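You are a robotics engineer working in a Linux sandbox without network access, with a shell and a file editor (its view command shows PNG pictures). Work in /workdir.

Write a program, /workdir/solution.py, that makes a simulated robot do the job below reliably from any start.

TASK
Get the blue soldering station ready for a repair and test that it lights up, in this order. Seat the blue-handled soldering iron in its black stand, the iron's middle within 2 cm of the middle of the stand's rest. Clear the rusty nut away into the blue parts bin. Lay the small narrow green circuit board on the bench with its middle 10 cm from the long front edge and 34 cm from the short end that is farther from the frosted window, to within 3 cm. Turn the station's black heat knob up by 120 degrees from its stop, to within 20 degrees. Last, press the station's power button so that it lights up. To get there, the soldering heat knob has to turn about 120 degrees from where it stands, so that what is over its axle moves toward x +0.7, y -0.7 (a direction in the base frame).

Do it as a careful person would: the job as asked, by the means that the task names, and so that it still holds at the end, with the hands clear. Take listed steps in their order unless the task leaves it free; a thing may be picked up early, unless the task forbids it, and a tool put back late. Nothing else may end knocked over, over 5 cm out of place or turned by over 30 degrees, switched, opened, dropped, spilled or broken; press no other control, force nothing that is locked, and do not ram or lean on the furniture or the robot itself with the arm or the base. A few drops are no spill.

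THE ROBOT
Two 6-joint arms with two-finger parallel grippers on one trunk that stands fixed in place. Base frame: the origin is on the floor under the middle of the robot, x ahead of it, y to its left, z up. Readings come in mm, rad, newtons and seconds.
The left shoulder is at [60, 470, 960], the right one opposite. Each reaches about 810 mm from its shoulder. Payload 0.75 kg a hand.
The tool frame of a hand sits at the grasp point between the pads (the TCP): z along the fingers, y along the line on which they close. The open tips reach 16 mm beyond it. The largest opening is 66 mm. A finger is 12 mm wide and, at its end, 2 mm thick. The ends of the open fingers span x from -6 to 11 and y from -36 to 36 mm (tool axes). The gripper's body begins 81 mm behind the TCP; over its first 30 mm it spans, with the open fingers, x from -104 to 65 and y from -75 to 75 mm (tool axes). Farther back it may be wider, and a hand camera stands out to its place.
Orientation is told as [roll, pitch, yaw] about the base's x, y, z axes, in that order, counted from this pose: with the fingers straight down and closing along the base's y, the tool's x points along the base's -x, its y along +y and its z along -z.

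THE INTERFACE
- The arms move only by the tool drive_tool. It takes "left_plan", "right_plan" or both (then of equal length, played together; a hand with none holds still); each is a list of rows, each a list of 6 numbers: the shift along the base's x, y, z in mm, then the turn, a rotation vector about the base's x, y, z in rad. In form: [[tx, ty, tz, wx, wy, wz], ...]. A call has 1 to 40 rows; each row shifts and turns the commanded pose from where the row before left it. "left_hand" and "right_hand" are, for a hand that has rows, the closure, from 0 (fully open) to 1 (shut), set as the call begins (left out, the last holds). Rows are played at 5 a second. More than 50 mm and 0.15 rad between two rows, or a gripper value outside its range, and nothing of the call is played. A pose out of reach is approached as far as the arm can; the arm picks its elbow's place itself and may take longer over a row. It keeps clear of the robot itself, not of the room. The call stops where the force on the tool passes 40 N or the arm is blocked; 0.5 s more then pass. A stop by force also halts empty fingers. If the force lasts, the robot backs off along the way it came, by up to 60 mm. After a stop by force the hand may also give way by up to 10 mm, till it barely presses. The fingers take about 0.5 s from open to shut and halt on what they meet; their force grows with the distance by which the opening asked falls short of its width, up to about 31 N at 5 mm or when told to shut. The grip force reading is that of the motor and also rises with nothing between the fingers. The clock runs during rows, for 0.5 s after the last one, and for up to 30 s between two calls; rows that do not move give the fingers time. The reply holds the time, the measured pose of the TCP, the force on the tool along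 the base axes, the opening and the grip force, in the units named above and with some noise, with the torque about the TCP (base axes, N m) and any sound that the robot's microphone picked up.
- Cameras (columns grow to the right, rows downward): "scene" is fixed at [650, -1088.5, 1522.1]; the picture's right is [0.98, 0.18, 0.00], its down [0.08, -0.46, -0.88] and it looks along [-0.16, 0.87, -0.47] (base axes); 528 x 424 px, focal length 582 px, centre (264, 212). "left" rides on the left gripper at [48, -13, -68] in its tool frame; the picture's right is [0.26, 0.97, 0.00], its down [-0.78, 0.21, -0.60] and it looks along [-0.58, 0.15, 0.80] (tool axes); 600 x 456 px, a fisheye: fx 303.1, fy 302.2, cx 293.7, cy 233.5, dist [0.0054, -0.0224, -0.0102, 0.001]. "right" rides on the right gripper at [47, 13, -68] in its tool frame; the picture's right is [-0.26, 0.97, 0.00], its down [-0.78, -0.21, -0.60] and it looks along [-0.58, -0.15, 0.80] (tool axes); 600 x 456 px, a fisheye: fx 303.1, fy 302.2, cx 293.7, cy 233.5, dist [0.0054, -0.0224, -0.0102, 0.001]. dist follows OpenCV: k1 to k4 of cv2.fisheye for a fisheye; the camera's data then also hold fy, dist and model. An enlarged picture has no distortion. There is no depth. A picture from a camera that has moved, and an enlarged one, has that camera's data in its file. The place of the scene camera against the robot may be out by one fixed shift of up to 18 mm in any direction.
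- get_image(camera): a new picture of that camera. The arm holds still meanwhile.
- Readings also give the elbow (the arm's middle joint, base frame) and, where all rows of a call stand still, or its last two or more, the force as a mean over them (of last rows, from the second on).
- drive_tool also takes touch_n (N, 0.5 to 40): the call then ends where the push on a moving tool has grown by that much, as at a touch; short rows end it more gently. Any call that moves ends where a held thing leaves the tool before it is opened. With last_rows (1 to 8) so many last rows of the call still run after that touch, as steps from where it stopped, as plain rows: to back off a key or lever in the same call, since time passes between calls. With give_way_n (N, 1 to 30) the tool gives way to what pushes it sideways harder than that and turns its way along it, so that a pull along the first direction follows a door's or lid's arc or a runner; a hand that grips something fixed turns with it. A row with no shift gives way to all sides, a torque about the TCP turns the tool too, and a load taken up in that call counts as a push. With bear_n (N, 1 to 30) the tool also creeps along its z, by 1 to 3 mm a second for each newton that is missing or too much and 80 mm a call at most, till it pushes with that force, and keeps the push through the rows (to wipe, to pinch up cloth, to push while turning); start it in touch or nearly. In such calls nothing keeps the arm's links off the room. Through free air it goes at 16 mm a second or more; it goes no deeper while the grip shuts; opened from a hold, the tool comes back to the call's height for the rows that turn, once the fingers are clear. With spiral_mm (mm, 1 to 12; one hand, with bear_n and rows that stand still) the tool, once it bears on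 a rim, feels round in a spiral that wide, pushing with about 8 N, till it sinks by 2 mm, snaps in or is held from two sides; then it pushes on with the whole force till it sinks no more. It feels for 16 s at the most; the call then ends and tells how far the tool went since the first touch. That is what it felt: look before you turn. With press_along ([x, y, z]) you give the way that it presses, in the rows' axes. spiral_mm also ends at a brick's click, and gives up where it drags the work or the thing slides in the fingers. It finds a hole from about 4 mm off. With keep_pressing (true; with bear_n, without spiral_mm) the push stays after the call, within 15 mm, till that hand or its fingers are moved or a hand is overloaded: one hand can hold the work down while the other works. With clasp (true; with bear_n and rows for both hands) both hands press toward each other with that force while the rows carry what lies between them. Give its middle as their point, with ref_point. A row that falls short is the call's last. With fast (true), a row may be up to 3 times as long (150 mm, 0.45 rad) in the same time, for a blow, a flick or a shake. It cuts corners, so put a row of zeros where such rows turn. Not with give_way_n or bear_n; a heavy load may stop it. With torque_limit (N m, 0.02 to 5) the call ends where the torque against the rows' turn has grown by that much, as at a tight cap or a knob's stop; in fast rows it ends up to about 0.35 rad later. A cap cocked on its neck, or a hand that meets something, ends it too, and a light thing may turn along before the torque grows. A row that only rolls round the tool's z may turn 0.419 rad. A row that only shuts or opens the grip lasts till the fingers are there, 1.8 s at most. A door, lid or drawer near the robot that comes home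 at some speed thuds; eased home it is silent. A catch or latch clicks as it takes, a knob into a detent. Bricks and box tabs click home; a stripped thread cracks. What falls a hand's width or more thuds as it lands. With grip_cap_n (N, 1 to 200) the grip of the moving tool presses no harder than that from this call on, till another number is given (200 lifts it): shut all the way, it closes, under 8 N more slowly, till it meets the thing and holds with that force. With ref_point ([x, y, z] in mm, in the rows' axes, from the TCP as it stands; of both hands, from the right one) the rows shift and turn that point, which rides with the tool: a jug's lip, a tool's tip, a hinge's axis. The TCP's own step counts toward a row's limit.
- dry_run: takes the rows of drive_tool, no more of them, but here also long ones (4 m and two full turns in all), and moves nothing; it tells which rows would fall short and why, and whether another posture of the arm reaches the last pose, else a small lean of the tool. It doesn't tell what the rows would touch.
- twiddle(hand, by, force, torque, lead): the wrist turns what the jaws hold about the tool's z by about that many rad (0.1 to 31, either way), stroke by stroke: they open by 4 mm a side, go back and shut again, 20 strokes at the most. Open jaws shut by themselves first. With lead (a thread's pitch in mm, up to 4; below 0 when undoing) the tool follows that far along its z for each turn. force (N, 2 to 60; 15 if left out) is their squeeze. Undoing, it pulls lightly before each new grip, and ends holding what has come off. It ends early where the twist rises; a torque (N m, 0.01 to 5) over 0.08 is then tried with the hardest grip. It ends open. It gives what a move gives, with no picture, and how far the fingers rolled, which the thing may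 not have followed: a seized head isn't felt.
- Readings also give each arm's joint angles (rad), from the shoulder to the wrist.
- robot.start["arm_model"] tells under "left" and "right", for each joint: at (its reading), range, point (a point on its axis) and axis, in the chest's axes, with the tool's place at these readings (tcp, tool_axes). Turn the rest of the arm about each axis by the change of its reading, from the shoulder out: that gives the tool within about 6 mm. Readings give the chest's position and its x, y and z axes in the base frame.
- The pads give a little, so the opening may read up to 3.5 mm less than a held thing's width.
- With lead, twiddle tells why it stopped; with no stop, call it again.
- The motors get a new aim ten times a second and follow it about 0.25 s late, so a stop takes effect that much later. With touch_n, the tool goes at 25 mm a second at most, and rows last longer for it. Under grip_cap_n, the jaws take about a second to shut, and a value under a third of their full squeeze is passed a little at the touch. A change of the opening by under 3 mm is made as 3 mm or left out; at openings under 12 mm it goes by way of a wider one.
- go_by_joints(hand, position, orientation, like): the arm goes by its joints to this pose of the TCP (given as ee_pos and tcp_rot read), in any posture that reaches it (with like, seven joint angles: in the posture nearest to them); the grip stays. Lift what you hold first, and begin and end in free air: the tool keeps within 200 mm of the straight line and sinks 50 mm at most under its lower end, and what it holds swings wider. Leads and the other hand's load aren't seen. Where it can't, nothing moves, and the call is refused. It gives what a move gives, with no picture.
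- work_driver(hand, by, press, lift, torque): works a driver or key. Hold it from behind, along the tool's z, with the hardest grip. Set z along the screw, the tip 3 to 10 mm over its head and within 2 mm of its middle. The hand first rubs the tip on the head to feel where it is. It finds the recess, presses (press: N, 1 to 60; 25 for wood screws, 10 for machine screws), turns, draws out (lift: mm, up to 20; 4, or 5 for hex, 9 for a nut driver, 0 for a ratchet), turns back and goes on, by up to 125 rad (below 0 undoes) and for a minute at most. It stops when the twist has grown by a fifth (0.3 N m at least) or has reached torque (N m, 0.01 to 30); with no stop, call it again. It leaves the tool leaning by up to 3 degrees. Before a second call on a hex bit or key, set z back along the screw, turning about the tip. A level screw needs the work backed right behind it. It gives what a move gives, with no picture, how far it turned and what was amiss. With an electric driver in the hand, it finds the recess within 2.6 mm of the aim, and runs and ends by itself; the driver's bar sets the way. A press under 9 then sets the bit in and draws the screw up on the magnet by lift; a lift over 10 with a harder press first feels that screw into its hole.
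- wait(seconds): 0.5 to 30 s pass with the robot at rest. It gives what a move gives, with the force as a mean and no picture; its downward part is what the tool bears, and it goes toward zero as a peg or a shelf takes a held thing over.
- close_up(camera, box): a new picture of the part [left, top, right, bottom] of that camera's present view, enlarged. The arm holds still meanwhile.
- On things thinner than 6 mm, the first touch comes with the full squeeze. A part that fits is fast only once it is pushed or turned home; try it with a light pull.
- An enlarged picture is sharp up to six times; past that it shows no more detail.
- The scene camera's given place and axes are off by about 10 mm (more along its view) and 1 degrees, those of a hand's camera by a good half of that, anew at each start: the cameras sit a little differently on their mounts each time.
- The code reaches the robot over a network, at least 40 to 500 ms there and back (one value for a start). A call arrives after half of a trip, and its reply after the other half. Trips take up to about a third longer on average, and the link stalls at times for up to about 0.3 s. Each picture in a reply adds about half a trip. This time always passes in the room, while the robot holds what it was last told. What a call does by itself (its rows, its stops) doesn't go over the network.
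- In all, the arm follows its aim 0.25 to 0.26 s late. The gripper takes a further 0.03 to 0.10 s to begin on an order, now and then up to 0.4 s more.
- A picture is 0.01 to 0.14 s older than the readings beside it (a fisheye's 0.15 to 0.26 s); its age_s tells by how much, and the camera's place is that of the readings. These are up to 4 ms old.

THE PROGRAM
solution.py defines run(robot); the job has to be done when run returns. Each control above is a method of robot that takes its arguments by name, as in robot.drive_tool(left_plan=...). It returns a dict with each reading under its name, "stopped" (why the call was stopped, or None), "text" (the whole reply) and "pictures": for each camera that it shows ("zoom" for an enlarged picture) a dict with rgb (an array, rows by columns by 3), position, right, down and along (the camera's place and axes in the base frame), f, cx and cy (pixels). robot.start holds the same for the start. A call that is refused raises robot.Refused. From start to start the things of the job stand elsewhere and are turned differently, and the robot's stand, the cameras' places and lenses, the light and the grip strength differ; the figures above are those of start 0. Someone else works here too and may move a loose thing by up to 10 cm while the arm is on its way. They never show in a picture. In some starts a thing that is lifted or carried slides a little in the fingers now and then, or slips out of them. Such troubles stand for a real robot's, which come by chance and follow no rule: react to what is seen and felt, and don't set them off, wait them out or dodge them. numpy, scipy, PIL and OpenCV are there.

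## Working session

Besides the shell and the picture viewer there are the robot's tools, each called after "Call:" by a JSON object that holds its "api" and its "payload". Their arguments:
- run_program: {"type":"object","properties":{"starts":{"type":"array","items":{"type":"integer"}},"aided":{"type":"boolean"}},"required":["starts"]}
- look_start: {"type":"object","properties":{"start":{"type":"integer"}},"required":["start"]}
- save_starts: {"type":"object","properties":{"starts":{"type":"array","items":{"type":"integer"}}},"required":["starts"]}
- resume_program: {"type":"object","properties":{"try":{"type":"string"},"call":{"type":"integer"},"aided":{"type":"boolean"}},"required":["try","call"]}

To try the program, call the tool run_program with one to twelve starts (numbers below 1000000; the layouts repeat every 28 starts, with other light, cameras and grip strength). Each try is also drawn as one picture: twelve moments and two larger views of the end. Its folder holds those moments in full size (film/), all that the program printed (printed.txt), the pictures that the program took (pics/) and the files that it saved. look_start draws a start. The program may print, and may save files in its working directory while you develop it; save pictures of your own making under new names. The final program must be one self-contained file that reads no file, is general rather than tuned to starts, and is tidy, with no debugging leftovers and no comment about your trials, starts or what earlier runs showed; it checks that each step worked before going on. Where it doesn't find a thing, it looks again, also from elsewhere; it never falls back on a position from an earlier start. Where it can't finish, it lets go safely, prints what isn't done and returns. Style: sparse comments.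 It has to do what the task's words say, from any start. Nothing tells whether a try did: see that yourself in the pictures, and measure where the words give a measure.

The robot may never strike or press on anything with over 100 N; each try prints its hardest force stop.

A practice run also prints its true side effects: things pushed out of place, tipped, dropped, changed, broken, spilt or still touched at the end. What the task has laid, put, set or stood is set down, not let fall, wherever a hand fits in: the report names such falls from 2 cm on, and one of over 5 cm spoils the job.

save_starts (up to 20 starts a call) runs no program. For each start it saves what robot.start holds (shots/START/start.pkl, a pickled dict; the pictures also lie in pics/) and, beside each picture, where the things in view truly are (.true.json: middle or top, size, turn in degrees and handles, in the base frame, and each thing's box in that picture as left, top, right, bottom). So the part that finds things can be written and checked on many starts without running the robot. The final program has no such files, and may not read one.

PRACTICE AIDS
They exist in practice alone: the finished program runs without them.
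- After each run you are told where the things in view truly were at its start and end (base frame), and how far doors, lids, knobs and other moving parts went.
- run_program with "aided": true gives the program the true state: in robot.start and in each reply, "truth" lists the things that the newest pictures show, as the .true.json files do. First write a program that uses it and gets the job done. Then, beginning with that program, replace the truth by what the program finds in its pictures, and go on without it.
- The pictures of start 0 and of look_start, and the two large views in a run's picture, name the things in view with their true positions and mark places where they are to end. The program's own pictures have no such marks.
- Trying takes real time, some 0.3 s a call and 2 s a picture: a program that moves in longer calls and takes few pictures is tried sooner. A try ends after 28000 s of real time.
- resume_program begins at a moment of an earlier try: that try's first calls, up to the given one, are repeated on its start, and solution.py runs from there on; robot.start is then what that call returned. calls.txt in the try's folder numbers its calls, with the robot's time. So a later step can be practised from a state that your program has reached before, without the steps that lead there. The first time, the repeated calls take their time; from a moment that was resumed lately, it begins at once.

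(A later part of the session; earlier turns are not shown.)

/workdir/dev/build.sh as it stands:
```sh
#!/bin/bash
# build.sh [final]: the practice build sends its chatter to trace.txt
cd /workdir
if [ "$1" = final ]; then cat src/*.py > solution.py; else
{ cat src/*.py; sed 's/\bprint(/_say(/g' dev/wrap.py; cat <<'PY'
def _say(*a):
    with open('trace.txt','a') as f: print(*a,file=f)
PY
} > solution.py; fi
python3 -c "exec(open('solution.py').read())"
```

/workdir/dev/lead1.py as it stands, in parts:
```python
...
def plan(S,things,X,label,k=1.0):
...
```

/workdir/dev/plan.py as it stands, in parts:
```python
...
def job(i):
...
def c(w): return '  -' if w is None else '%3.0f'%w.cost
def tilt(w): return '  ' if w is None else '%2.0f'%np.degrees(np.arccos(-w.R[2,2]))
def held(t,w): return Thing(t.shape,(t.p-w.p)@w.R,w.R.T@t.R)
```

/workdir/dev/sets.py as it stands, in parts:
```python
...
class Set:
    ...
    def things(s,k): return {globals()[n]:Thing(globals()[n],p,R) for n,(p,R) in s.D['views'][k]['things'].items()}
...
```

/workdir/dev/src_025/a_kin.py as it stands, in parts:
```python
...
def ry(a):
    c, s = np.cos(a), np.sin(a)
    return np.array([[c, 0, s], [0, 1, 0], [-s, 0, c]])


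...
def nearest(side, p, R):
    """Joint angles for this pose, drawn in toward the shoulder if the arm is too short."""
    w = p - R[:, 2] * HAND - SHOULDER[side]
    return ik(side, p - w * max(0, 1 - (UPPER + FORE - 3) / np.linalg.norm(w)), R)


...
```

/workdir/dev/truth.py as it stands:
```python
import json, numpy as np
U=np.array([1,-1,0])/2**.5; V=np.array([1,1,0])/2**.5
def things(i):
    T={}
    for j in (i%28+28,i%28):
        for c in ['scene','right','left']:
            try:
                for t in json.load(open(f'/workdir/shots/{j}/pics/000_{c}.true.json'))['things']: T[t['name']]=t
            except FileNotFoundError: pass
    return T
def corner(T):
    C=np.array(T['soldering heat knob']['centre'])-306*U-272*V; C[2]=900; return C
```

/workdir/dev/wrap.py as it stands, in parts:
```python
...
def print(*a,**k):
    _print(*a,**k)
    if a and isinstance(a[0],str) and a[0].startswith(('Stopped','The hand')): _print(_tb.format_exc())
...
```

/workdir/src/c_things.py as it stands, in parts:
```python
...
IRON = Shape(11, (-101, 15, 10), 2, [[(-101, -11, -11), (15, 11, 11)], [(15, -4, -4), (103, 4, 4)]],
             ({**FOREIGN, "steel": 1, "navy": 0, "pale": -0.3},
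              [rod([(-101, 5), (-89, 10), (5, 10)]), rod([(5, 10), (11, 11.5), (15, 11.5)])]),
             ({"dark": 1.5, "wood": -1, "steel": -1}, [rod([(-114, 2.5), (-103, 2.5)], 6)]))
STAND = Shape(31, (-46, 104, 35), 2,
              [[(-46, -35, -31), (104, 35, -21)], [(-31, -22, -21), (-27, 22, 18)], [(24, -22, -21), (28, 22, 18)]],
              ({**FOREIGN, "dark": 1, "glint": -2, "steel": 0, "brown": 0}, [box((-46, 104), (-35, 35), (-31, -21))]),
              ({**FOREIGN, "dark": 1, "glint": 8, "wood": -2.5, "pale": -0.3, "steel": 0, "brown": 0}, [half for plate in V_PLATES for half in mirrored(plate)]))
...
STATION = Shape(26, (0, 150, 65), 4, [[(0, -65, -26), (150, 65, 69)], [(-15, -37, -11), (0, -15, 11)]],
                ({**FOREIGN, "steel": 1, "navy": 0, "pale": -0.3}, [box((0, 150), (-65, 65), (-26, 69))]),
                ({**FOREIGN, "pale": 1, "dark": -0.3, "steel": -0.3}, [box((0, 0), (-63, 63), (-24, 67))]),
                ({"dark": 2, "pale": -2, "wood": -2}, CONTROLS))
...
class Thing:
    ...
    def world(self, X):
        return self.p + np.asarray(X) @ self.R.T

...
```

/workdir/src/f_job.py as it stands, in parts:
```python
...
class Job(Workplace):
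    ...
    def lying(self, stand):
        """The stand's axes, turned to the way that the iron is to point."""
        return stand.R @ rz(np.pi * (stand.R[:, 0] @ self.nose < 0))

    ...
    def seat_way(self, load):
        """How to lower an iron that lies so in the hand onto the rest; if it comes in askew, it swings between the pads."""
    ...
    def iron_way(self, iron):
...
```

```bash
cd /workdir; cat src/e_cell.py
```

```text
# ---------------------------------------------------------------- the workplace

NAMES = {IRON: "iron", STAND: "stand", NUT: "nut", BOARD: "circuit board", BIN: "bin", STATION: "station"}
# The height at which a thing is sought in the plan view, and the least quality of a fit that counts.
SOUGHT = {IRON: (11, 0.4), STAND: (8, 0.6), NUT: (6, 0.35), BOARD: (7, 0.5), BIN: (50, 0.55), STATION: (95, 0.5)}
# Places to look from, in rounds: how far before the station, to its left and over the bench, and the hand's turn.
SURVEY = [[(235, -60, 195, 0), (130, 30, 180, 0), (240, 150, 190, 0), (170, 235, 180, 0.25)],
          [(290, 220, 220, -0.4), (280, 40, 220, 0.4)], [(200, -120, 200, 0.5), (200, 80, 170, -0.5)]]
# Bench places from which every part of the lead shows at least three times: along, deep, the hand's turn in degrees, height.
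SCAN = [(200, 0, 70, 200), (20, 0, 90, 200), (80, 100, 110, 200), (200, 150, 130, 250), (200, 200, 50, 200), (20, 200, 50, 200)]
MISLEADING = {IRON: (STATION, BIN), STAND: (IRON,)}
FORMS = {NUT: (NUT, NUT_ON_EDGE), BOARD: (BOARD, BOARD_UPTURNED)}


class Way:
    """A pose of the hand, the opening for it, and the offset from which it is approached in a straight line."""

    def __init__(self, cost, p, R, gap, back, swing=(0, 0, 0)):
        self.cost, self.p, self.R, self.gap, self.back, self.swing = cost, p, R, gap, back, np.array(swing, float)

    def at(self, share):
        return self.p + share * self.back, Rotation.from_rotvec(share * self.swing).as_matrix() @ self.R

    def follow(self, old, new):
        """Keep the pose relative to a thing that turns out to stand elsewhere."""
        alike = [new.R @ rz(2 * np.pi * k / new.shape.sides) @ old.R.T for k in range(new.shape.sides)]
        swing = max(alike, key=np.trace)
        self.p, self.R = new.p + swing @ (self.p - old.p), swing @ self.R

    def allow_for(self, old, new):
        """Keep the load's pose although it turns out to lie differently in the hand."""
        goal = old.held_by(self.p, self.R)
        self.R = goal.R @ new.R.T
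        self.p = goal.p - self.R @ new.p


def strain(q):
    return 15 * max(0, 0.85 - q[2]) + 20 * max(0, q[4] - 2.05) + 10 * max(0, 0.5 - q[4])


class Workplace:
    """What is known of the bench, and how the arms get about on it."""

    def __init__(self, robot):
        self.robot = robot
        self.left, self.right = Arm(robot, "left"), Arm(robot, "right")
        self.things, self.views, self.lead = {}, [], None
        self.corner = self.axes = self.grain = self.home = None
        self.loose, self.missing, self.working = [BIN, STAND, IRON, NUT, BOARD], [], self.right

    def spot(self, along, deep, high=0.0):
        return self.corner + self.axes @ [along, deep, high]

    def heading(self, degrees):
        """A direction counted from the bench's front edge."""
        return bearing(self.axes[:, 0]) + np.radians(degrees)

    def vantage(self, arm, point, heading, height=180):
        """The most upright hand that looks at this point of the bench from that height."""
        point = np.array([*point[:2], TOP])
        outward = unit((point - SHOULDER[arm.side]) * [1, 1, 0])
        for bend, swing, tilt in itertools.product((0.75, 0.45), (0, 0.4, -0.4), degrees(0, 48, 3)):
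            R = turn(np.cross(outward, UP), tilt) @ hand_rot(heading + swing)
            q = arm.solve(point - R @ [-20, 0, height / np.cos(tilt)], R)
            if q is not None and q[2] > bend and q[4] < 2.1 and (arm.load is None or abs(q[5] - arm.q[5]) < 2):
                return q
        raise Trouble("a place to look from is out of reach")

    def sight_station(self, arm):
        """Look round from high up till the station shows."""
        shots = []
        for x, y, heading in ((350, -200, 45), (350, -200, 10), (350, -200, 80), (420, -280, 45), (330, -100, 25)):
            arm.jump(np.array([x, y, 1170.0]), hand_rot(np.radians(heading)))
            shots.append(arm.snap())
            arm.camera.learn_tint([shot[0] for shot in shots])
            station = search(STATION, [arm.view(shots[-1])], lambda X: True, SOUGHT[STATION][0])
            if station and station.quality > SOUGHT[STATION][1]:
                return station, shots[-1]
        raise Trouble("the station is not in sight")

    def survey(self):
        """Map the bench's grain and find its edges, with more pictures if the first ones do not do."""
        arm = self.right
        station, *shots = self.sight_station(arm)
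        facing = bearing(station.R[:, 0])
        for places in SURVEY:
            for out, aside, high, swing in places:
                arm.follow(arm.glide(arm.q, self.vantage(arm, station.world([-out, aside, 0]), facing + swing, high)))
                shots.append(arm.snap())
            if not arm.calibrate(shots):
                continue
            self.views, n = [arm.view(shot) for shot in shots], len(shots)
            shared = np.kron(np.ones((n, n)), offset_doubt(arm.side, arm.read, 0.05, 3))
            if align(self.views, shared + np.eye(6 * n) * 0.004**2, (25, 8, 4))[1] < 0.4:
                continue
            station = fit(station, self.views)
            if bench := find_bench(self.views, station):
                break
        else:
            raise Trouble("the bench cannot be made out")
        arm.offset, arm.doubt, arm.checked_at = self.views[-1].offset, np.eye(6) * 0.003**2, arm.read
        self.grain, self.things[STATION], (self.corner, self.axes) = merge_grain(self.views), station, bench
        for shape in self.loose:
            self.find(shape, self.views)

    def wake_left(self):
        """Calibrate the left camera and find its place on the bench's map."""
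        arm = self.left
        self.hand_over(arm)
        arm.jump(np.array([350, 250, 1170.0]), hand_rot(-np.pi / 4))
        shots = [arm.snap()]
        for place, swing, high in (((30, 230), 0, 205), ((70, 110), 15, 180), ((110, 170), -25, 190), ((60, 60), 45, 210)):
            arm.follow(arm.glide(arm.q, self.vantage(arm, self.spot(*place), self.heading(swing), high)))
            shots.append(arm.snap())
            if len(shots) > 2 and arm.calibrate(shots):
                views = [view for view in map(arm.view, shots[:0:-1]) if self.locate(arm, view)]
                if len(views) > 1:
                    self.views += views
                    return
        raise Trouble("the left camera does not know the bench")

    def locate(self, arm, view):
        moved = np.linalg.norm(view.q - arm.checked_at)
        doubt = arm.doubt + offset_doubt(arm.side, view.q, 0.003 + 0.012 * moved, 0.7 + 2.5 * moved)
        known = np.trace(arm.doubt) < 0.04**2
        for reaches in [(10, 4)] * int(known) + [(45, 12, 4)]:
            view.place(arm.offset)
            new_doubt, agreed = align([view], doubt, reaches, self.grain)
            if agreed > 0.4:
                arm.offset, arm.doubt, arm.checked_at = view.offset, new_doubt, view.q
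                return True
        view.place(arm.offset)
        return False

    def look(self, arm):
        view = arm.view(arm.snap())
        self.locate(arm, view)
        if arm.load is not None:
            self.check_load(arm, view)
            view = without(view, [arm.load.held_by(*arm.pose)])
        self.views.append(view)
        return view

    def check_load(self, arm, view):
        """See how far the load has slid or swung between the pads; one picture does not tell how deep it lies."""
        (p, R), shape = arm.pose, arm.load.shape
        guess = arm.load.held_by(p, R)
        moves = [[*R[:, 0], 0, 0, 0], [*np.cross(R[:, 1], guess.p - p) / 50, *R[:, 1] / 50]]
        thing, still = (fit(guess, [self.apart(view, shape)], moves[:1 if shape.kind is NUT else 2], step) for step in (4.0, 0.0))
        if thing.quality > SOUGHT[shape.kind][1] and thing.seen > 0.3 and thing.score > 1.04 * still.score:
            arm.load = Thing(shape, (thing.p - p) @ R, R.T @ thing.R, quality=thing.quality)

    def apart(self, view, shape):
        """The view without the things that could pass for this one, or that lie on it."""
        return without(view, [self.things[other] for other in MISLEADING.get(shape, ()) if other in self.things])

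    def find(self, shape, views, reach=160):
        """Update a thing that stands on the bench, within reach of its last place, from these views; whether it was seen."""
        height, least = SOUGHT[shape]
        old, deepest = self.things.get(shape), 520 if shape is BIN else 380
        views = [self.apart(view, shape) for view in views]
        others = [self.things[other] for other in (STATION, BIN) if other in self.things and other is not shape]

        def allowed(X):
            at = (X - self.corner) @ self.axes
            inside = (at[..., 0] > -10) & (at[..., 0] < 600) & (at[..., 1] > -10) & (at[..., 1] < deepest)
            near = np.any([np.linalg.norm(X - view.p, axis=-1) < 360 + 2 * shape.radius for view in views], 0)
            if old:
                near &= np.linalg.norm((X - old.p)[..., :2], axis=-1) < reach
            return inside & near & ~np.any([np.all([hidden_by(t, view.p, X) for view in views], 0) for t in others], 0)

        if shape is IRON and old and self.home and np.linalg.norm(old.p - self.things[STAND].p) < 110:
            thing = fit_raised(old, self.things[STAND], views)
            raised = thing.p[2] > TOP + 17
            if raised and thing.quality > 0.6 and thing.seen > 0.3:
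                self.things[IRON] = thing
                return True
            if raised and len(views) == 1:
                return False
        for form in sorted(FORMS.get(shape, [shape]), key=lambda form: bool(old) and form is not old.shape):
            guess = old and Thing(form, [*old.p[:2], TOP + form.height], rz(bearing(old.R[:, 0])))
            thing = guess and fit(guess, views)
            still = old and np.linalg.norm(thing.p - guess.p) < 8
            found = [thing] if old and thing.seen > (0.12 if still else 0.5) else []
            if not found or not still or thing.quality < least + 0.15:
                thing = search(form, views, allowed, height)
                found += [thing] if thing and thing.seen > 0.5 and allowed(thing.p) else []
            if shape in (STAND, IRON) and self.home:
                found = [thing if thing.R[:, 0] @ old.R[:, 0] > 0 else reverse(thing, views) for thing in found]
            if found := [thing for thing in found if thing.quality > least]:
                thing = max(found, key=lambda thing: thing.score)
                self.things[shape] = headed(thing, views) if shape is IRON and not self.home else thing
                return True
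        return False

    def hunt(self, arm, shape):
        """Look for a thing from more and more places."""
        views, facing = [], bearing(-arm.pose[1][:, 0]) if arm.load else self.heading(90 if arm is self.right else 0)
        places = [self.things[shape].p + rz(facing) @ [0, s * (40 + 0.65 * shape.radius), 0] for s in (-1, 1) if shape in self.things]
        places += [self.spot(*place) for place in ((100, 60), (100, 190), (300, 50), (280, 190), (450, 120))[:5 if arm is self.right else 2]]
        for place, swing in zip(places, itertools.cycle((0.2, -0.2))):
            self.travel(arm, self.vantage(arm, place, facing + swing))
            views.append(self.look(arm))
            if self.find(shape, views[-2:], 160 if len(views) < 3 else np.inf):
                return
        raise Trouble(f"the {NAMES[shape]} is not in sight")

    def scan(self, keep=False):
        """Look over the bench afresh, and trace the lead."""
        arm, self.views = self.right, self.views if keep else []
        arm.set_gap(OPEN)
        for along, deep, swing, high in SCAN:
            self.travel(arm, self.vantage(arm, self.spot(along, deep), self.heading(swing), high), floor=140)
            self.look(arm)
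        self.missing = [shape for shape in self.loose if not self.find(shape, self.views)]
        X = trace_lead(self.views, self.corner, self.axes, list(self.things.values()))
        X = X[distance_to(self.things[STATION], X, [((0, -70, -30), (300, 55, 200))]) > 0]
        if NUT in self.loose and NUT not in self.missing:
            X = skirting(X, self.things[NUT])
        if IRON not in self.missing:
            X = np.concatenate([X, self.things[IRON].world(np.outer(np.arange(-125, -102, 4), [1, 0, 0]))])
        self.lead = cKDTree(X) if len(X) else None

    def make_sure(self, *shapes):
        for shape in shapes:
            if shape in self.missing:
                self.hunt(self.right, shape)

    def near_lead(self, thing):
        """How near to a thing the lead passes, seen from above."""
        if self.lead is None:
            return np.inf
        return distance_to(thing, self.lead.data * [1, 1, 0] + thing.p[2] * UP).min()

    def snare(self, p, R, gap):
        """From 0 to 1, how surely the lead runs between the fingers, so that the closed hand would carry it off."""
        if self.lead is None:
            return 0
        X, width = (self.lead.data - p) @ R, np.where(self.lead.data[:, 2] < TOP + 9, 10, 14)
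        between = (np.abs(X[:, 1]) < gap / 2 + 3) & (X[:, 2] > -75) & (X[:, 2] < 20)
        return min(1, (width - np.abs(X[:, 0] - 4.5))[between].max(initial=0) / 6)

    def shove(self, start, end):
        """How far fingers that go this way over the bench would push the lead before them."""
        X, low = np.linspace(start, end, 16), self.lead.data[self.lead.data[:, 2] < TOP + 45]
        distance = np.linalg.norm((X[:, None] - low)[..., :2], axis=-1).min(1, initial=50)
        hit = distance < min(distance[0] - 2, 14)
        return np.linalg.norm(end - X[hit.argmax()]) * hit.any()

    def balls(self, arm, path, gap):
        balls = hand_balls(arm.side, round(gap))
        if arm.load is not None:
            held = np.concatenate([padded(low, high, min(high - low) / 2) for low, high in arm.load.shape.solids])
            balls = np.concatenate([balls, np.c_[arm.load.world(held[:, :3]), held[:, 3]]])
        links = [chain(arm.side, q) for q in path]
        X = np.array([np.concatenate([p + balls[:, :3] @ R.T, np.linspace(wrist, elbow, 7)]) for elbow, wrist, p, R in links])
        return X, np.r_[balls[:, 3], [35] * 7], len(hand_balls(arm.side, round(gap)))

    def clearance(self, arm, path, gap, skip=(), rests_on=(), floor=None):
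        """For each pose, the least distance to solid things, and that to the lead."""
        X, radius, own = self.balls(arm, path, gap)
        height = X[..., 2] - radius - TOP
        bulky = radius > 7.5
        bulky[own:-7] = False
        solid = height[:, bulky].min(1)
        far_end = np.maximum(490 - (X - self.corner) @ self.axes[:, 0] - radius, height - 50)
        solid = np.minimum(solid, far_end[:, bulky].min(1))
        for shape, thing in self.things.items():
            if shape not in skip and (arm.load is None or shape is not arm.load.shape.kind):
                distance = distance_to(thing, X, thing.shape.solids[int(shape is floor):]) - radius
                solid = np.minimum(solid, (distance[:, :own] if shape in rests_on else distance).min(1))
        lead = np.full(len(X), 30.0)
        if self.lead is not None and (arm.load is None or arm.load.shape not in (IRON, STAND)):
            lead = np.minimum(lead, (self.lead.query(X, distance_upper_bound=65)[0] - radius).min(1))
        return solid, lead

    def crowding(self, arm, path, gap, **contacts):
        solid, lead = (distance.min() for distance in self.clearance(arm, path, gap, **contacts))
        return max(0, 14 - solid) ** 2 / 10 + 40 * (solid < 0) + 1.3 * max(0, 9 - lead)

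    def best_way(self, arm, ways, **contacts):
        """The cheapest of the ways, counting in the arm's strain and what the hand would come near."""
        ranked, best = [], None
        for way in ways:
            q = arm.solve(way.p, way.R)
            if q is not None:
                way.cost += strain(q) + (40 * self.snare(way.p, way.R, way.gap) if arm.load is None else 0)
                ranked.append((way, q))
        for way, q in sorted(ranked, key=lambda pair: pair[0].cost):
            if best and way.cost >= best.cost:
                break
            path = [arm.solve(*way.at(share)) for share in np.linspace(0, 1, 2 + int(np.linalg.norm(way.back) / 13))]
            if any(q is None for q in path) or best and way.cost + self.crowding(arm, [q], way.gap, **contacts) >= best.cost:
                continue
            way.cost += max(self.crowding(arm, path, way.gap, **contacts), self.crowding(arm, [q], min(way.gap, 20), **contacts))
            best = way if not best or way.cost < best.cost else best
        return best

    def park(self, arm):
        self.travel(arm, nearest(arm.side, SHOULDER[arm.side] * [1, 0.9, 1] + [290, 0, 185], hand_rot(0)), floor=140)

    def hand_over(self, arm):
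        """Take the other hand out of this one's way."""
        if self.working is not arm:
            self.park(self.working)
            self.working = arm

    def travel(self, arm, goal, within=np.inf, floor=0):
        """Go to these joint angles, swinging up from the shoulder no higher than the way requires."""

        def raised(q, level):
            for _ in range(3):
                X, radius, _ = self.balls(arm, [q], arm.gap)
                lack = TOP + level - (X[0, :, 2] - radius).min()
                q = q - [0, max(lack, 0) / np.hypot(*(X[0, 0] - SHOULDER[arm.side])[:2]), 0, 0, 0, 0]
            return q

        self.hand_over(arm)
        for _ in range(1 if arm.load else 3):
            start, routes = arm.q, []
            for level in [level for level in (12, 35, 60, 85, 110, 140, 170, 200) if level >= floor]:
                middle = [raised(q, level) for q in [start] + arm.glide(start, goal)]
                path = arm.glide(start, middle[0], 15) + middle + arm.glide(middle[-1], goal, 15)
                solid, lead = self.clearance(arm, path, arm.gap)
                lack = max(0, min(16, solid[0] - 1, solid[-1] - 1) - solid.min()) * 3
                lack += max(0, min(12, lead[0] - 1, lead[-1] - 1) - lead.min())
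                routes.append((lack + level / 100, path))
                if lack == 0:
                    break
            stopped = arm.follow(min(routes, key=lambda route: route[0])[1], within)
            if not stopped or self.lost(arm):
                return
        raise Trouble(f"the {arm.side} arm is held up: {stopped}")

    def approach(self, arm, way):
        self.travel(arm, nearest(arm.side, *way.at(1)), within=5)

    def lost(self, arm):
        return arm.load is not None and (arm.gap < 5 and arm.load.shape is not STAND or arm.squeeze < 5)

    def straight(self, arm, *poses, step=8, **options):
        path, start = [], arm.pose
        for pose in poses:
            path += arm.line(start, pose, step) or arm.glide(path[-1] if path else arm.q, nearest(arm.side, *pose), step)
            start = pose
        return arm.follow(path, **options)
```

```bash
cd /workdir; sed -i 's/ry(DIP)/ry(LEVEL[1])/' dev/plan.py; cat > dev/p11.py <<'EOF'
exec(open('/workdir/dev/plan.py').read())
for i in range(int(sys.argv[1]),int(sys.argv[2])):
    j=job(i); t=time.time()
    j.nose=j.axes@[1,-0.8,0]; j.nose=j.lying(j.things[STAND])[:,0]; j.home=j.things[STAND]
    if np.linalg.norm(j.home.p-120*j.nose-j.things[STATION].world([-10,0,0]))<65: j.nose=-j.nose
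    w=j.iron_way(j.things[IRON])
    out=f'{i:2d} iron {c(w)} tilt {tilt(w)}'
    if w:
        j.right.load=held(j.things[IRON],w); j.right.read=nearest('right',w.p,w.R)
        s=j.seat_way(j.right.load); out+=f' seat {c(s)} tilt {tilt(s)}'
        j.right.load=None
    # regrip from a tipped iron and lean
    st=j.things[STAND]; L=j.lying(st)
    j.things[IRON]=Thing(IRON,st.p+L@[-6,0,14.5],L@ry(np.radians(-19)))
    for seat in (LEVEL,LEANING):
        j.seat=seat
        w=j.iron_way(j.things[IRON]); out+=f' | regrip {c(w)} {tilt(w)}'
        if w:
            j.right.load=held(j.things[IRON],w); j.right.read=nearest('right',w.p,w.R)
            s=j.seat_way(j.right.load); out+=f' seat {c(s)} {tilt(s)}'
            j.right.load=None
    print(out,f'{time.time()-t:.0f}s',flush=True)
EOF
(python3 dev/p11.py 0 14 > /tmp/a.txt 2>&1 &  python3 dev/p11.py 14 28 > /tmp/b.txt 2>&1; wait); cat /tmp/a.txt /tmp/b.txt
```

```text
 0 iron   1 tilt  0 seat   3 tilt 21 | regrip  13 20 seat   7 15 | regrip   4 12 seat   3 12 2s
 1 iron   2 tilt  5 seat   1 tilt  8 | regrip  12 20 seat   2  8 | regrip   4  5 seat   4  5 2s
 2 iron   - tilt    | regrip  14  7 seat   3 18 | regrip   7 17 seat   6 17 1s
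 3 iron   1 tilt  0 seat   0 tilt  6 | regrip  12 20 seat   2  8 | regrip   4  5 seat   4  5 3s
 4 iron   2 tilt 13 seat   1 tilt  8 | regrip  12 20 seat   2  8 | regrip   4  5 seat   4  5 2s
 5 iron   1 tilt  0 seat   0 tilt  6 | regrip  14  7 seat   3 18 | regrip   6 17 seat   5 17 2s
 6 iron  14 tilt 25 seat   0 tilt  8 | regrip  14  7 seat   3 18 | regrip   7 17 seat   6 17 2s
 7 iron   1 tilt  0 seat   0 tilt  6 | regrip  12 20 seat   2  8 | regrip   4  5 seat   4  5 3s
 8 iron   2 tilt  5 seat   3 tilt 16 | regrip  21 24 seat  14 23 | regrip   3 17 seat   2 17 1s
 9 iron  10 tilt 23 seat   0 tilt  6 | regrip  12 20 seat   2  8 | regrip   4  5 seat   4  5 2s
10 iron  83 tilt 30 seat  10 tilt  6 | regrip  15 34 seat   6 11 | regrip   4  5 seat   3  5 1s
11 iron  11 tilt 31 seat  15 tilt 30 | regrip  31 28 seat  20 34 | regrip  12 22 seat  19 25 0s
12 iron   2 tilt  5 seat   1 tilt  8 | regrip  19 39 seat   3 18 | regrip   6 11 seat   5 11 1s
13 iron   1 tilt  0 seat   3 tilt 21 | regrip  17 34 seat   4 23 | regrip   7 19 seat   8 19 1s
14 iron   1 tilt  0 seat   0 tilt  6 | regrip  14  7 seat   3 18 | regrip   5  7 seat   5  7 2s
15 iron   0 tilt  0 seat   0 tilt  6 | regrip  10 19 seat   3  6 | regrip   2  5 seat   6 13 3s
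16 iron   1 tilt  0 seat   0 tilt  6 | regrip  11  8 seat   6 19 | regrip   4  5 seat  12 13 2s
17 iron   0 tilt  0 seat  17 tilt  6 | regrip  12 20 seat  18 16 | regrip   5  7 seat   5  7 2s
18 iron  13 tilt 23 seat   2 tilt 18 | regrip  33 17 seat  19 34 | regrip   9 17 seat   9 17 1s
19 iron   1 tilt 12 seat   4 tilt 21 | regrip  14 24 seat   8 26 | regrip   5 20 seat   5 20 1s
20 iron   1 tilt 12 seat 112 tilt 34 | regrip  10 17 seat 125 43 | regrip   4 17 seat  92 25 1s
21 iron  18 tilt 31 seat   4 tilt 18 | regrip  18 20 seat   6 15 | regrip   7  7 seat   6  7 2s
22 iron   1 tilt  0 seat   0 tilt  6 | regrip  12 20 seat   2  8 | regrip   4  5 seat   4  5 2s
23 iron   1 tilt  0 seat   0 tilt  6 | regrip  12 20 seat   2  8 | regrip   4  5 seat   4  5 3s
24 iron   0 tilt  5 seat   1 tilt  8 | regrip  10 19 seat   3  6 | regrip   2  5 seat   1  5 3s
25 iron   1 tilt  0 seat   0 tilt  6 | regrip  14  7 seat   3 18 | regrip   7 17 seat   6 17 2s
26 iron   1 tilt  0 seat   0 tilt  6 | regrip  14  7 seat   3 18 | regrip   7 17 seat   6 17 1s
27 iron   0 tilt  0 seat   0 tilt  6 | regrip  10 19 seat   3  6 | regrip   2  5 seat   1  5 2s
```

```bash
cd /workdir; cat src/d_arm.py; cat dev/wrap.py
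```

```text
# ---------------------------------------------------------------- arms

LOWER, UPPER_LIMIT = np.array([-2.5, -1.5, 0.33, -2.6, 0.25, -2.9]), np.array([2.5, 1.19, 2.7, 2.6, 2.16, 2.9])
OPEN = 66.0


def eased(n):
    t = np.arange(1, n + 1) / n
    return 0.4 * t + 0.6 * t * t * (3 - 2 * t)


def span(first, second):
    """Distance and angle between two poses."""
    return np.linalg.norm(first[0] - second[0]), np.linalg.norm(rotvec(first[1] @ second[1].T))


class Arm:
    """Moves to true poses: it allows for the joints' offsets, found by the camera, and for their friction."""

    def __init__(self, robot, side):
        self.robot, self.side = robot, side
        self.camera = Camera(robot.start["pictures"][side], read_pose(side, robot.start))
        self.clicks = 0
        self.note(robot.start)
        self.aim, self.adrift, self.closure = self.read, True, 0.0
        self.offset, self.doubt, self.checked_at = np.zeros(6), offset_doubt(side, self.read, 0.06, 8), self.read
        self.load = None

    def note(self, reply):
        self.read = ik(self.side, *read_pose(self.side, reply))
        self.gap, self.squeeze = reply[self.side + "_finger_gap"], reply[self.side + "_finger_force"]
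        self.clicks += str(reply.get("heard")).count("click")

    @property
    def q(self):
        return self.read + self.offset

    @property
    def pose(self):
        return fk(self.side, self.q)

    def solve(self, p, R):
        q = ik(self.side, np.asarray(p, float), R)
        return q if q is not None and (q - self.offset > LOWER).all() and (q - self.offset < UPPER_LIMIT).all() else None

    def slack(self, q):
        """By how much each joint stays above its command when it last moved up, and when it last moved down."""
        lever = sum(np.hypot(*(p - SHOULDER[self.side])[:2]) for p in chain(self.side, q)[:3]) / 300
        return np.array([[-2.6, 3.5 * lever - 9.4, 2, -2, -2, -3], [2.6, 8.6 * lever + 10.6, 14, 2, 4, 3]]) / 1000

    def drive(self, aims, **options):
        """Command these joint angles in turn. Returns why the arm stopped short, or None."""
        poses = [fk(self.side, self.aim)]
        for start, end in zip([self.aim, *aims], aims):
            shift, angle = span(fk(self.side, start), fk(self.side, end))
            poses += [fk(self.side, q) for q in np.linspace(start, end, 2 + int(max(shift / 45, angle / 0.13)))[1:]]
        poses += [poses[-1]] * 2
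        rows = [[*map(float, b[0] - a[0]), *map(float, rotvec(b[1] @ a[1].T))] for a, b in zip(poses, poses[1:])]
        for k in range(0, len(rows), 40):
            reply = self.robot.drive_tool(**{self.side + "_plan": rows[k:k + 40], self.side + "_hand": self.closure}, **options)
            self.note(reply)
            if reply["stopped"] or "out of reach" in reply["text"]:
                self.aim, self.adrift = self.read - 0.7 * self.slack(self.read).mean(0), True
                return reply["stopped"] or "out of reach"
        self.aim = aims[-1]
        return None

    def follow(self, path, within=np.inf, tries=4, **options):
        """Go through these true joint angles, and correct till the TCP is within that many mm of the last."""
        path, stops, bias = np.array(path), 0, np.zeros(6)
        while tries:
            q, lag, aims = self.read, self.read - self.aim, []
            for target in path - self.offset:
                limits = self.slack(target) + bias
                lag, q = np.clip(lag - 8 * (target - q), *limits), target
                aims.append(target - lag)
            stopped = self.drive(aims, **options)
            if stopped:
                # In a stretched arm friction alone can read as too much force, so such a stop earns a few more tries.
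                stops += 1
                if stops > 4 or self.read[2] > 0.76 or "passed its limit" not in stopped:
                    return stopped
                path, within = path[np.linalg.norm(path - self.q, axis=1).argmin():], min(within, 4)
                continue
            pinned, error = np.isclose(lag, limits).any(0), span(self.pose, fk(self.side, path[-1]))[0]
            if self.adrift:
                # After a stop the command is not known; the way the arm comes to rest tells it.
                self.aim, self.adrift = self.aim + pinned * (self.read - q), error > 3 or not pinned[1]
            else:
                bias = bias + 0.7 * pinned * (self.read - q)
            if error < within:
                break
            path, tries = path[-1:], tries - 1
        return None

    def glide(self, start, end, step=25):
        shift, angle = span(fk(self.side, start), fk(self.side, end))
        n = 1 + int(1.3 * max(shift / step, angle / 0.1, np.abs(end - start).max() / 0.13))
        return list(start + eased(n)[:, None] * (end - start))

    def line(self, start, end, step=8):
        """Joint angles along the straight way between two poses, or None if some are out of reach."""
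        shift, angle = span(start, end)
        swing = rotvec(end[1] @ start[1].T)
        path = [self.solve(start[0] + t * (end[0] - start[0]), Rotation.from_rotvec(t * swing).as_matrix() @ start[1])
                for t in eased(1 + int(max(shift / step, angle / 0.06)))]
        return None if any(q is None for q in path) else path

    def jump(self, p, R):
        angles = Rotation.from_matrix(R @ DOWN).as_euler("xyz")
        self.robot.go_by_joints(hand=self.side, position=[*map(float, p)], orientation=[*map(float, angles)])
        self.note(self.robot.wait(seconds=0.5))
        self.aim, self.adrift = ik(self.side, np.asarray(p, float), R), False

    def set_gap(self, gap):
        self.closure = float(np.clip(1 - gap / OPEN, 0, 1))
        self.drive([self.aim] * 3)

    def snap(self):
        return self.robot.get_image(camera=self.side)["pictures"][self.side]["rgb"], self.read, self.gap

    def calibrate(self, shots):
        images = [shot[0] for shot in shots]
        self.camera.learn_tint(images)
        return self.camera.calibrate(images, np.mean([shot[2] for shot in shots]))

    def view(self, shot):
        return View(self.side, self.camera, *shot, self.offset)


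def padded(low, high, radius):
    """Balls that fill a box: centres and radii."""
    axes = []
    for a, b in zip(low, high):
        inset = min(radius, (b - a) / 2)
        axes.append(np.linspace(a + inset, b - inset, 1 + int(np.ceil((b - a - 2 * inset) / (1.3 * radius + 2)))))
    return np.array([(*centre, radius) for centre in itertools.product(*axes)])


@functools.lru_cache(maxsize=None)
def hand_balls(side, gap):
    y = 13 if side == "right" else -13
    balls = [padded((-23, -75, -96), (31, 75, -70), 11), [(54, y, -78, 13), (38, y, -85, 12)],
             padded((-112, -24, -135), (-64, 24, -93), 14), padded((-64, -24, -135), (22, 24, -98), 17),
             [(0, 0, z, 32) for z in (-150, -175, -200)]]
    for z in (15, 12, 8, 3, -3, -10, -18, -27, -37, -48, -60):
        x0, x1, y0, y1 = (np.interp(-z, -FINGER[:, 0], column) for column in FINGER.T[1:])
        slab = padded((x0, y0 + gap / 2, z), (x1, y1 + gap / 2, z), min((y1 - y0) / 2, 7))
        balls += [slab, slab * [1, -1, 1, 1]]
    return np.concatenate(balls)


# ===== practice wrapper (not part of the final program)
import pickle as _pk, time as _time, traceback as _tb
np.set_printoptions(precision=1, suppress=True, linewidth=200)
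_WATCH=('soldering iron','iron stand','rusty nut','green circuit board')
class _Proxy:
    def __init__(s, robot): s.r=robot; s.start=robot.start; s.Refused=robot.Refused; s.log=[('start',{},s.strip(robot.start))]
    def strip(s,o):
        o=dict(o); o['pictures']={k:{a:b for a,b in p.items() if a!='rgb'} for k,p in o.get('pictures',{}).items()}; return o
    def __getattr__(s,name):
        def call(**k):
            try: o=getattr(s.r,name)(**k)
            except s.Refused as e:
                s.log.append((name,k,{'refused':str(e)})); print('REFUSED',name,e); raise
            s.log.append((name,k,s.strip(o)))
            if 'truth' in o and name=='get_image': print(len(s.log)-1,'TRUTH',*[f"{t['name'][-12:]} {t.get('centre') or t.get('top')} {t.get('yaw','')} {t.get('foot_top_z','')}" for t in o['truth'] if t['name'] in _WATCH])
            if o.get('stopped'): print(len(s.log)-1,'STOP',o['stopped'][:200],[o.get(h+'_force') for h in ('left','right')])
            return o
        return call
_P=[None]
_print=print
def print(*a,**k):
    _print(*a,**k)
    if a and isinstance(a[0],str) and a[0].startswith(('Stopped','The hand')): _print(_tb.format_exc())
def _n(): return len(_P[0].log)-1
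def _hook(cls,name,after,before=lambda *a,**k:None):
    f=getattr(cls,name)
    def g(*a,**k):
        b=before(*a,**k); r=f(*a,**k); after(r,b,*a,**k); return r
    setattr(cls,name,g)
_hook(Workplace,'locate',lambda r,b,s,arm,view:print(_n(),'locate',arm.side,r,'jump',arm.pose[0]-b[0],np.degrees(rotvec(arm.pose[1]@b[1].T))),lambda s,arm,view:arm.pose)
def _f(r,b,s,shape,*a):
    t=s.things.get(shape)
    print(_n(),'find',NAMES[shape],r,*(((t.p-s.corner)@s.axes,'yaw %.0f q %.2f seen %.2f'%(np.degrees(np.arctan2(t.R[1,0],t.R[0,0]))+45,t.quality,t.seen)+('' if t.shape is shape else ' FALLEN'),'moved',None if b is None else (t.p-b.p)@s.axes) if t else ()))
_hook(Workplace,'find',_f,lambda s,shape,*a:s.things.get(shape))
def _fo(r,b,s,path,*a,**k):
    print(_n(),'  move',s.side,len(path),'calls',_n()-b,'at',s.pose[0].round(),'err',s.pose[0]-fk(s.side,path[-1])[0],'F',np.round(_P[0].log[-1][2].get(s.side+'_force',0)),'gap %.1f'%s.gap,r or '')
_hook(Arm,'follow',_fo,lambda *a,**k:_n())
_hook(Arm,'set_gap',lambda r,b,s,gap,**k:print(_n(),'  gap',gap,'->',s.gap,s.squeeze))
def _st(r,b,s,arm,*poses,**k): pass
def _way(name):
    def a(w,b,s,*x,**k):
        if w and not _depth: print(_n(),name,'cost %.1f gap %d'%(w.cost,w.gap),'z',w.R[:,2]@s.axes*10,'x',w.R[:,0]@s.axes*10)
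    f=getattr(Job,name)
    def g(s,*x,**k):
        _depth.append(1)
        try: w=f(s,*x,**k)
        finally: _depth.pop()
        a(w,None,s); return w
    setattr(Job,name,g)
_depth=[]
for _name in [n for n in vars(Job) if n.endswith('_way')]: _way(_name)
_hook(Job,'iron_offset',lambda r,b,s,*a:print(_n(),'iron_offset',(s.things[IRON].p-s.things[STAND].p)@s.things[STAND].R,'strayed %.0f'%s.strayed(s.things[STAND]),s.things.get(IRON) and ('q %.2f'%s.things[IRON].quality,'dir',s.things[IRON].R[:,0]@s.things[STAND].R*10)))
_hook(Workplace,'check_load',lambda r,b,s,arm,view:print(_n(),'load',NAMES[b.shape.kind],'was',b.p,'now',arm.load.p,'turn',np.degrees(rotvec(arm.load.R@b.R.T)),'q %.2f'%arm.load.quality,'KEPT' if arm.load is b else ''),lambda s,arm,view:arm.load)
_hook(Job,'pointer',lambda r,b,s,*a:print(_n(),'pointer',r and np.degrees(r)))
_hook(Job,'lit',lambda r,b,s,*a:print(_n(),'lit',r))
_run=run
def run(robot):
    p=_P[0]=_Proxy(robot); t=_time.time()
    try: _run(p)
    except Exception: print(_tb.format_exc())
    print('calls',len(p.log),'real',round(_time.time()-t),'cpu',round(_time.process_time()))
    _pk.dump(p.log,open('log.pkl','wb'))
_hook(Job,'shows_nut',lambda r,b,s,*a:print(_n(),'shows_nut',r))
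for _name in ('make_room','seat_iron','bin_nut','lay_board','turn_knob','switch_on','review','slide','hunt','set_down','move_aside','free_lead','stow','scan','uncover_board'):
    _hook(Job if hasattr(Job,_name) else Workplace,_name,lambda *a,**k:None,lambda *a,_name=_name,**k:print(_n(),'#####',_name,*[NAMES[x] for x in a if isinstance(x,Shape)]))
_hook(Job,'snared',lambda r,b,s,arm:print(_n(),'snared',r,'near %.0f gate %.1f'%(s.near_lead(arm.load.held_by(*arm.pose)),s.snare(*arm.pose,arm.gap+10))))
_hook(Job,'stays',lambda r,b,s,*a:print(_n(),'stays',r))
```

```bash
cd /workdir; dev/build.sh; ls runs | tail -3
```

```text
026_start72
026_start74
026_start75
```

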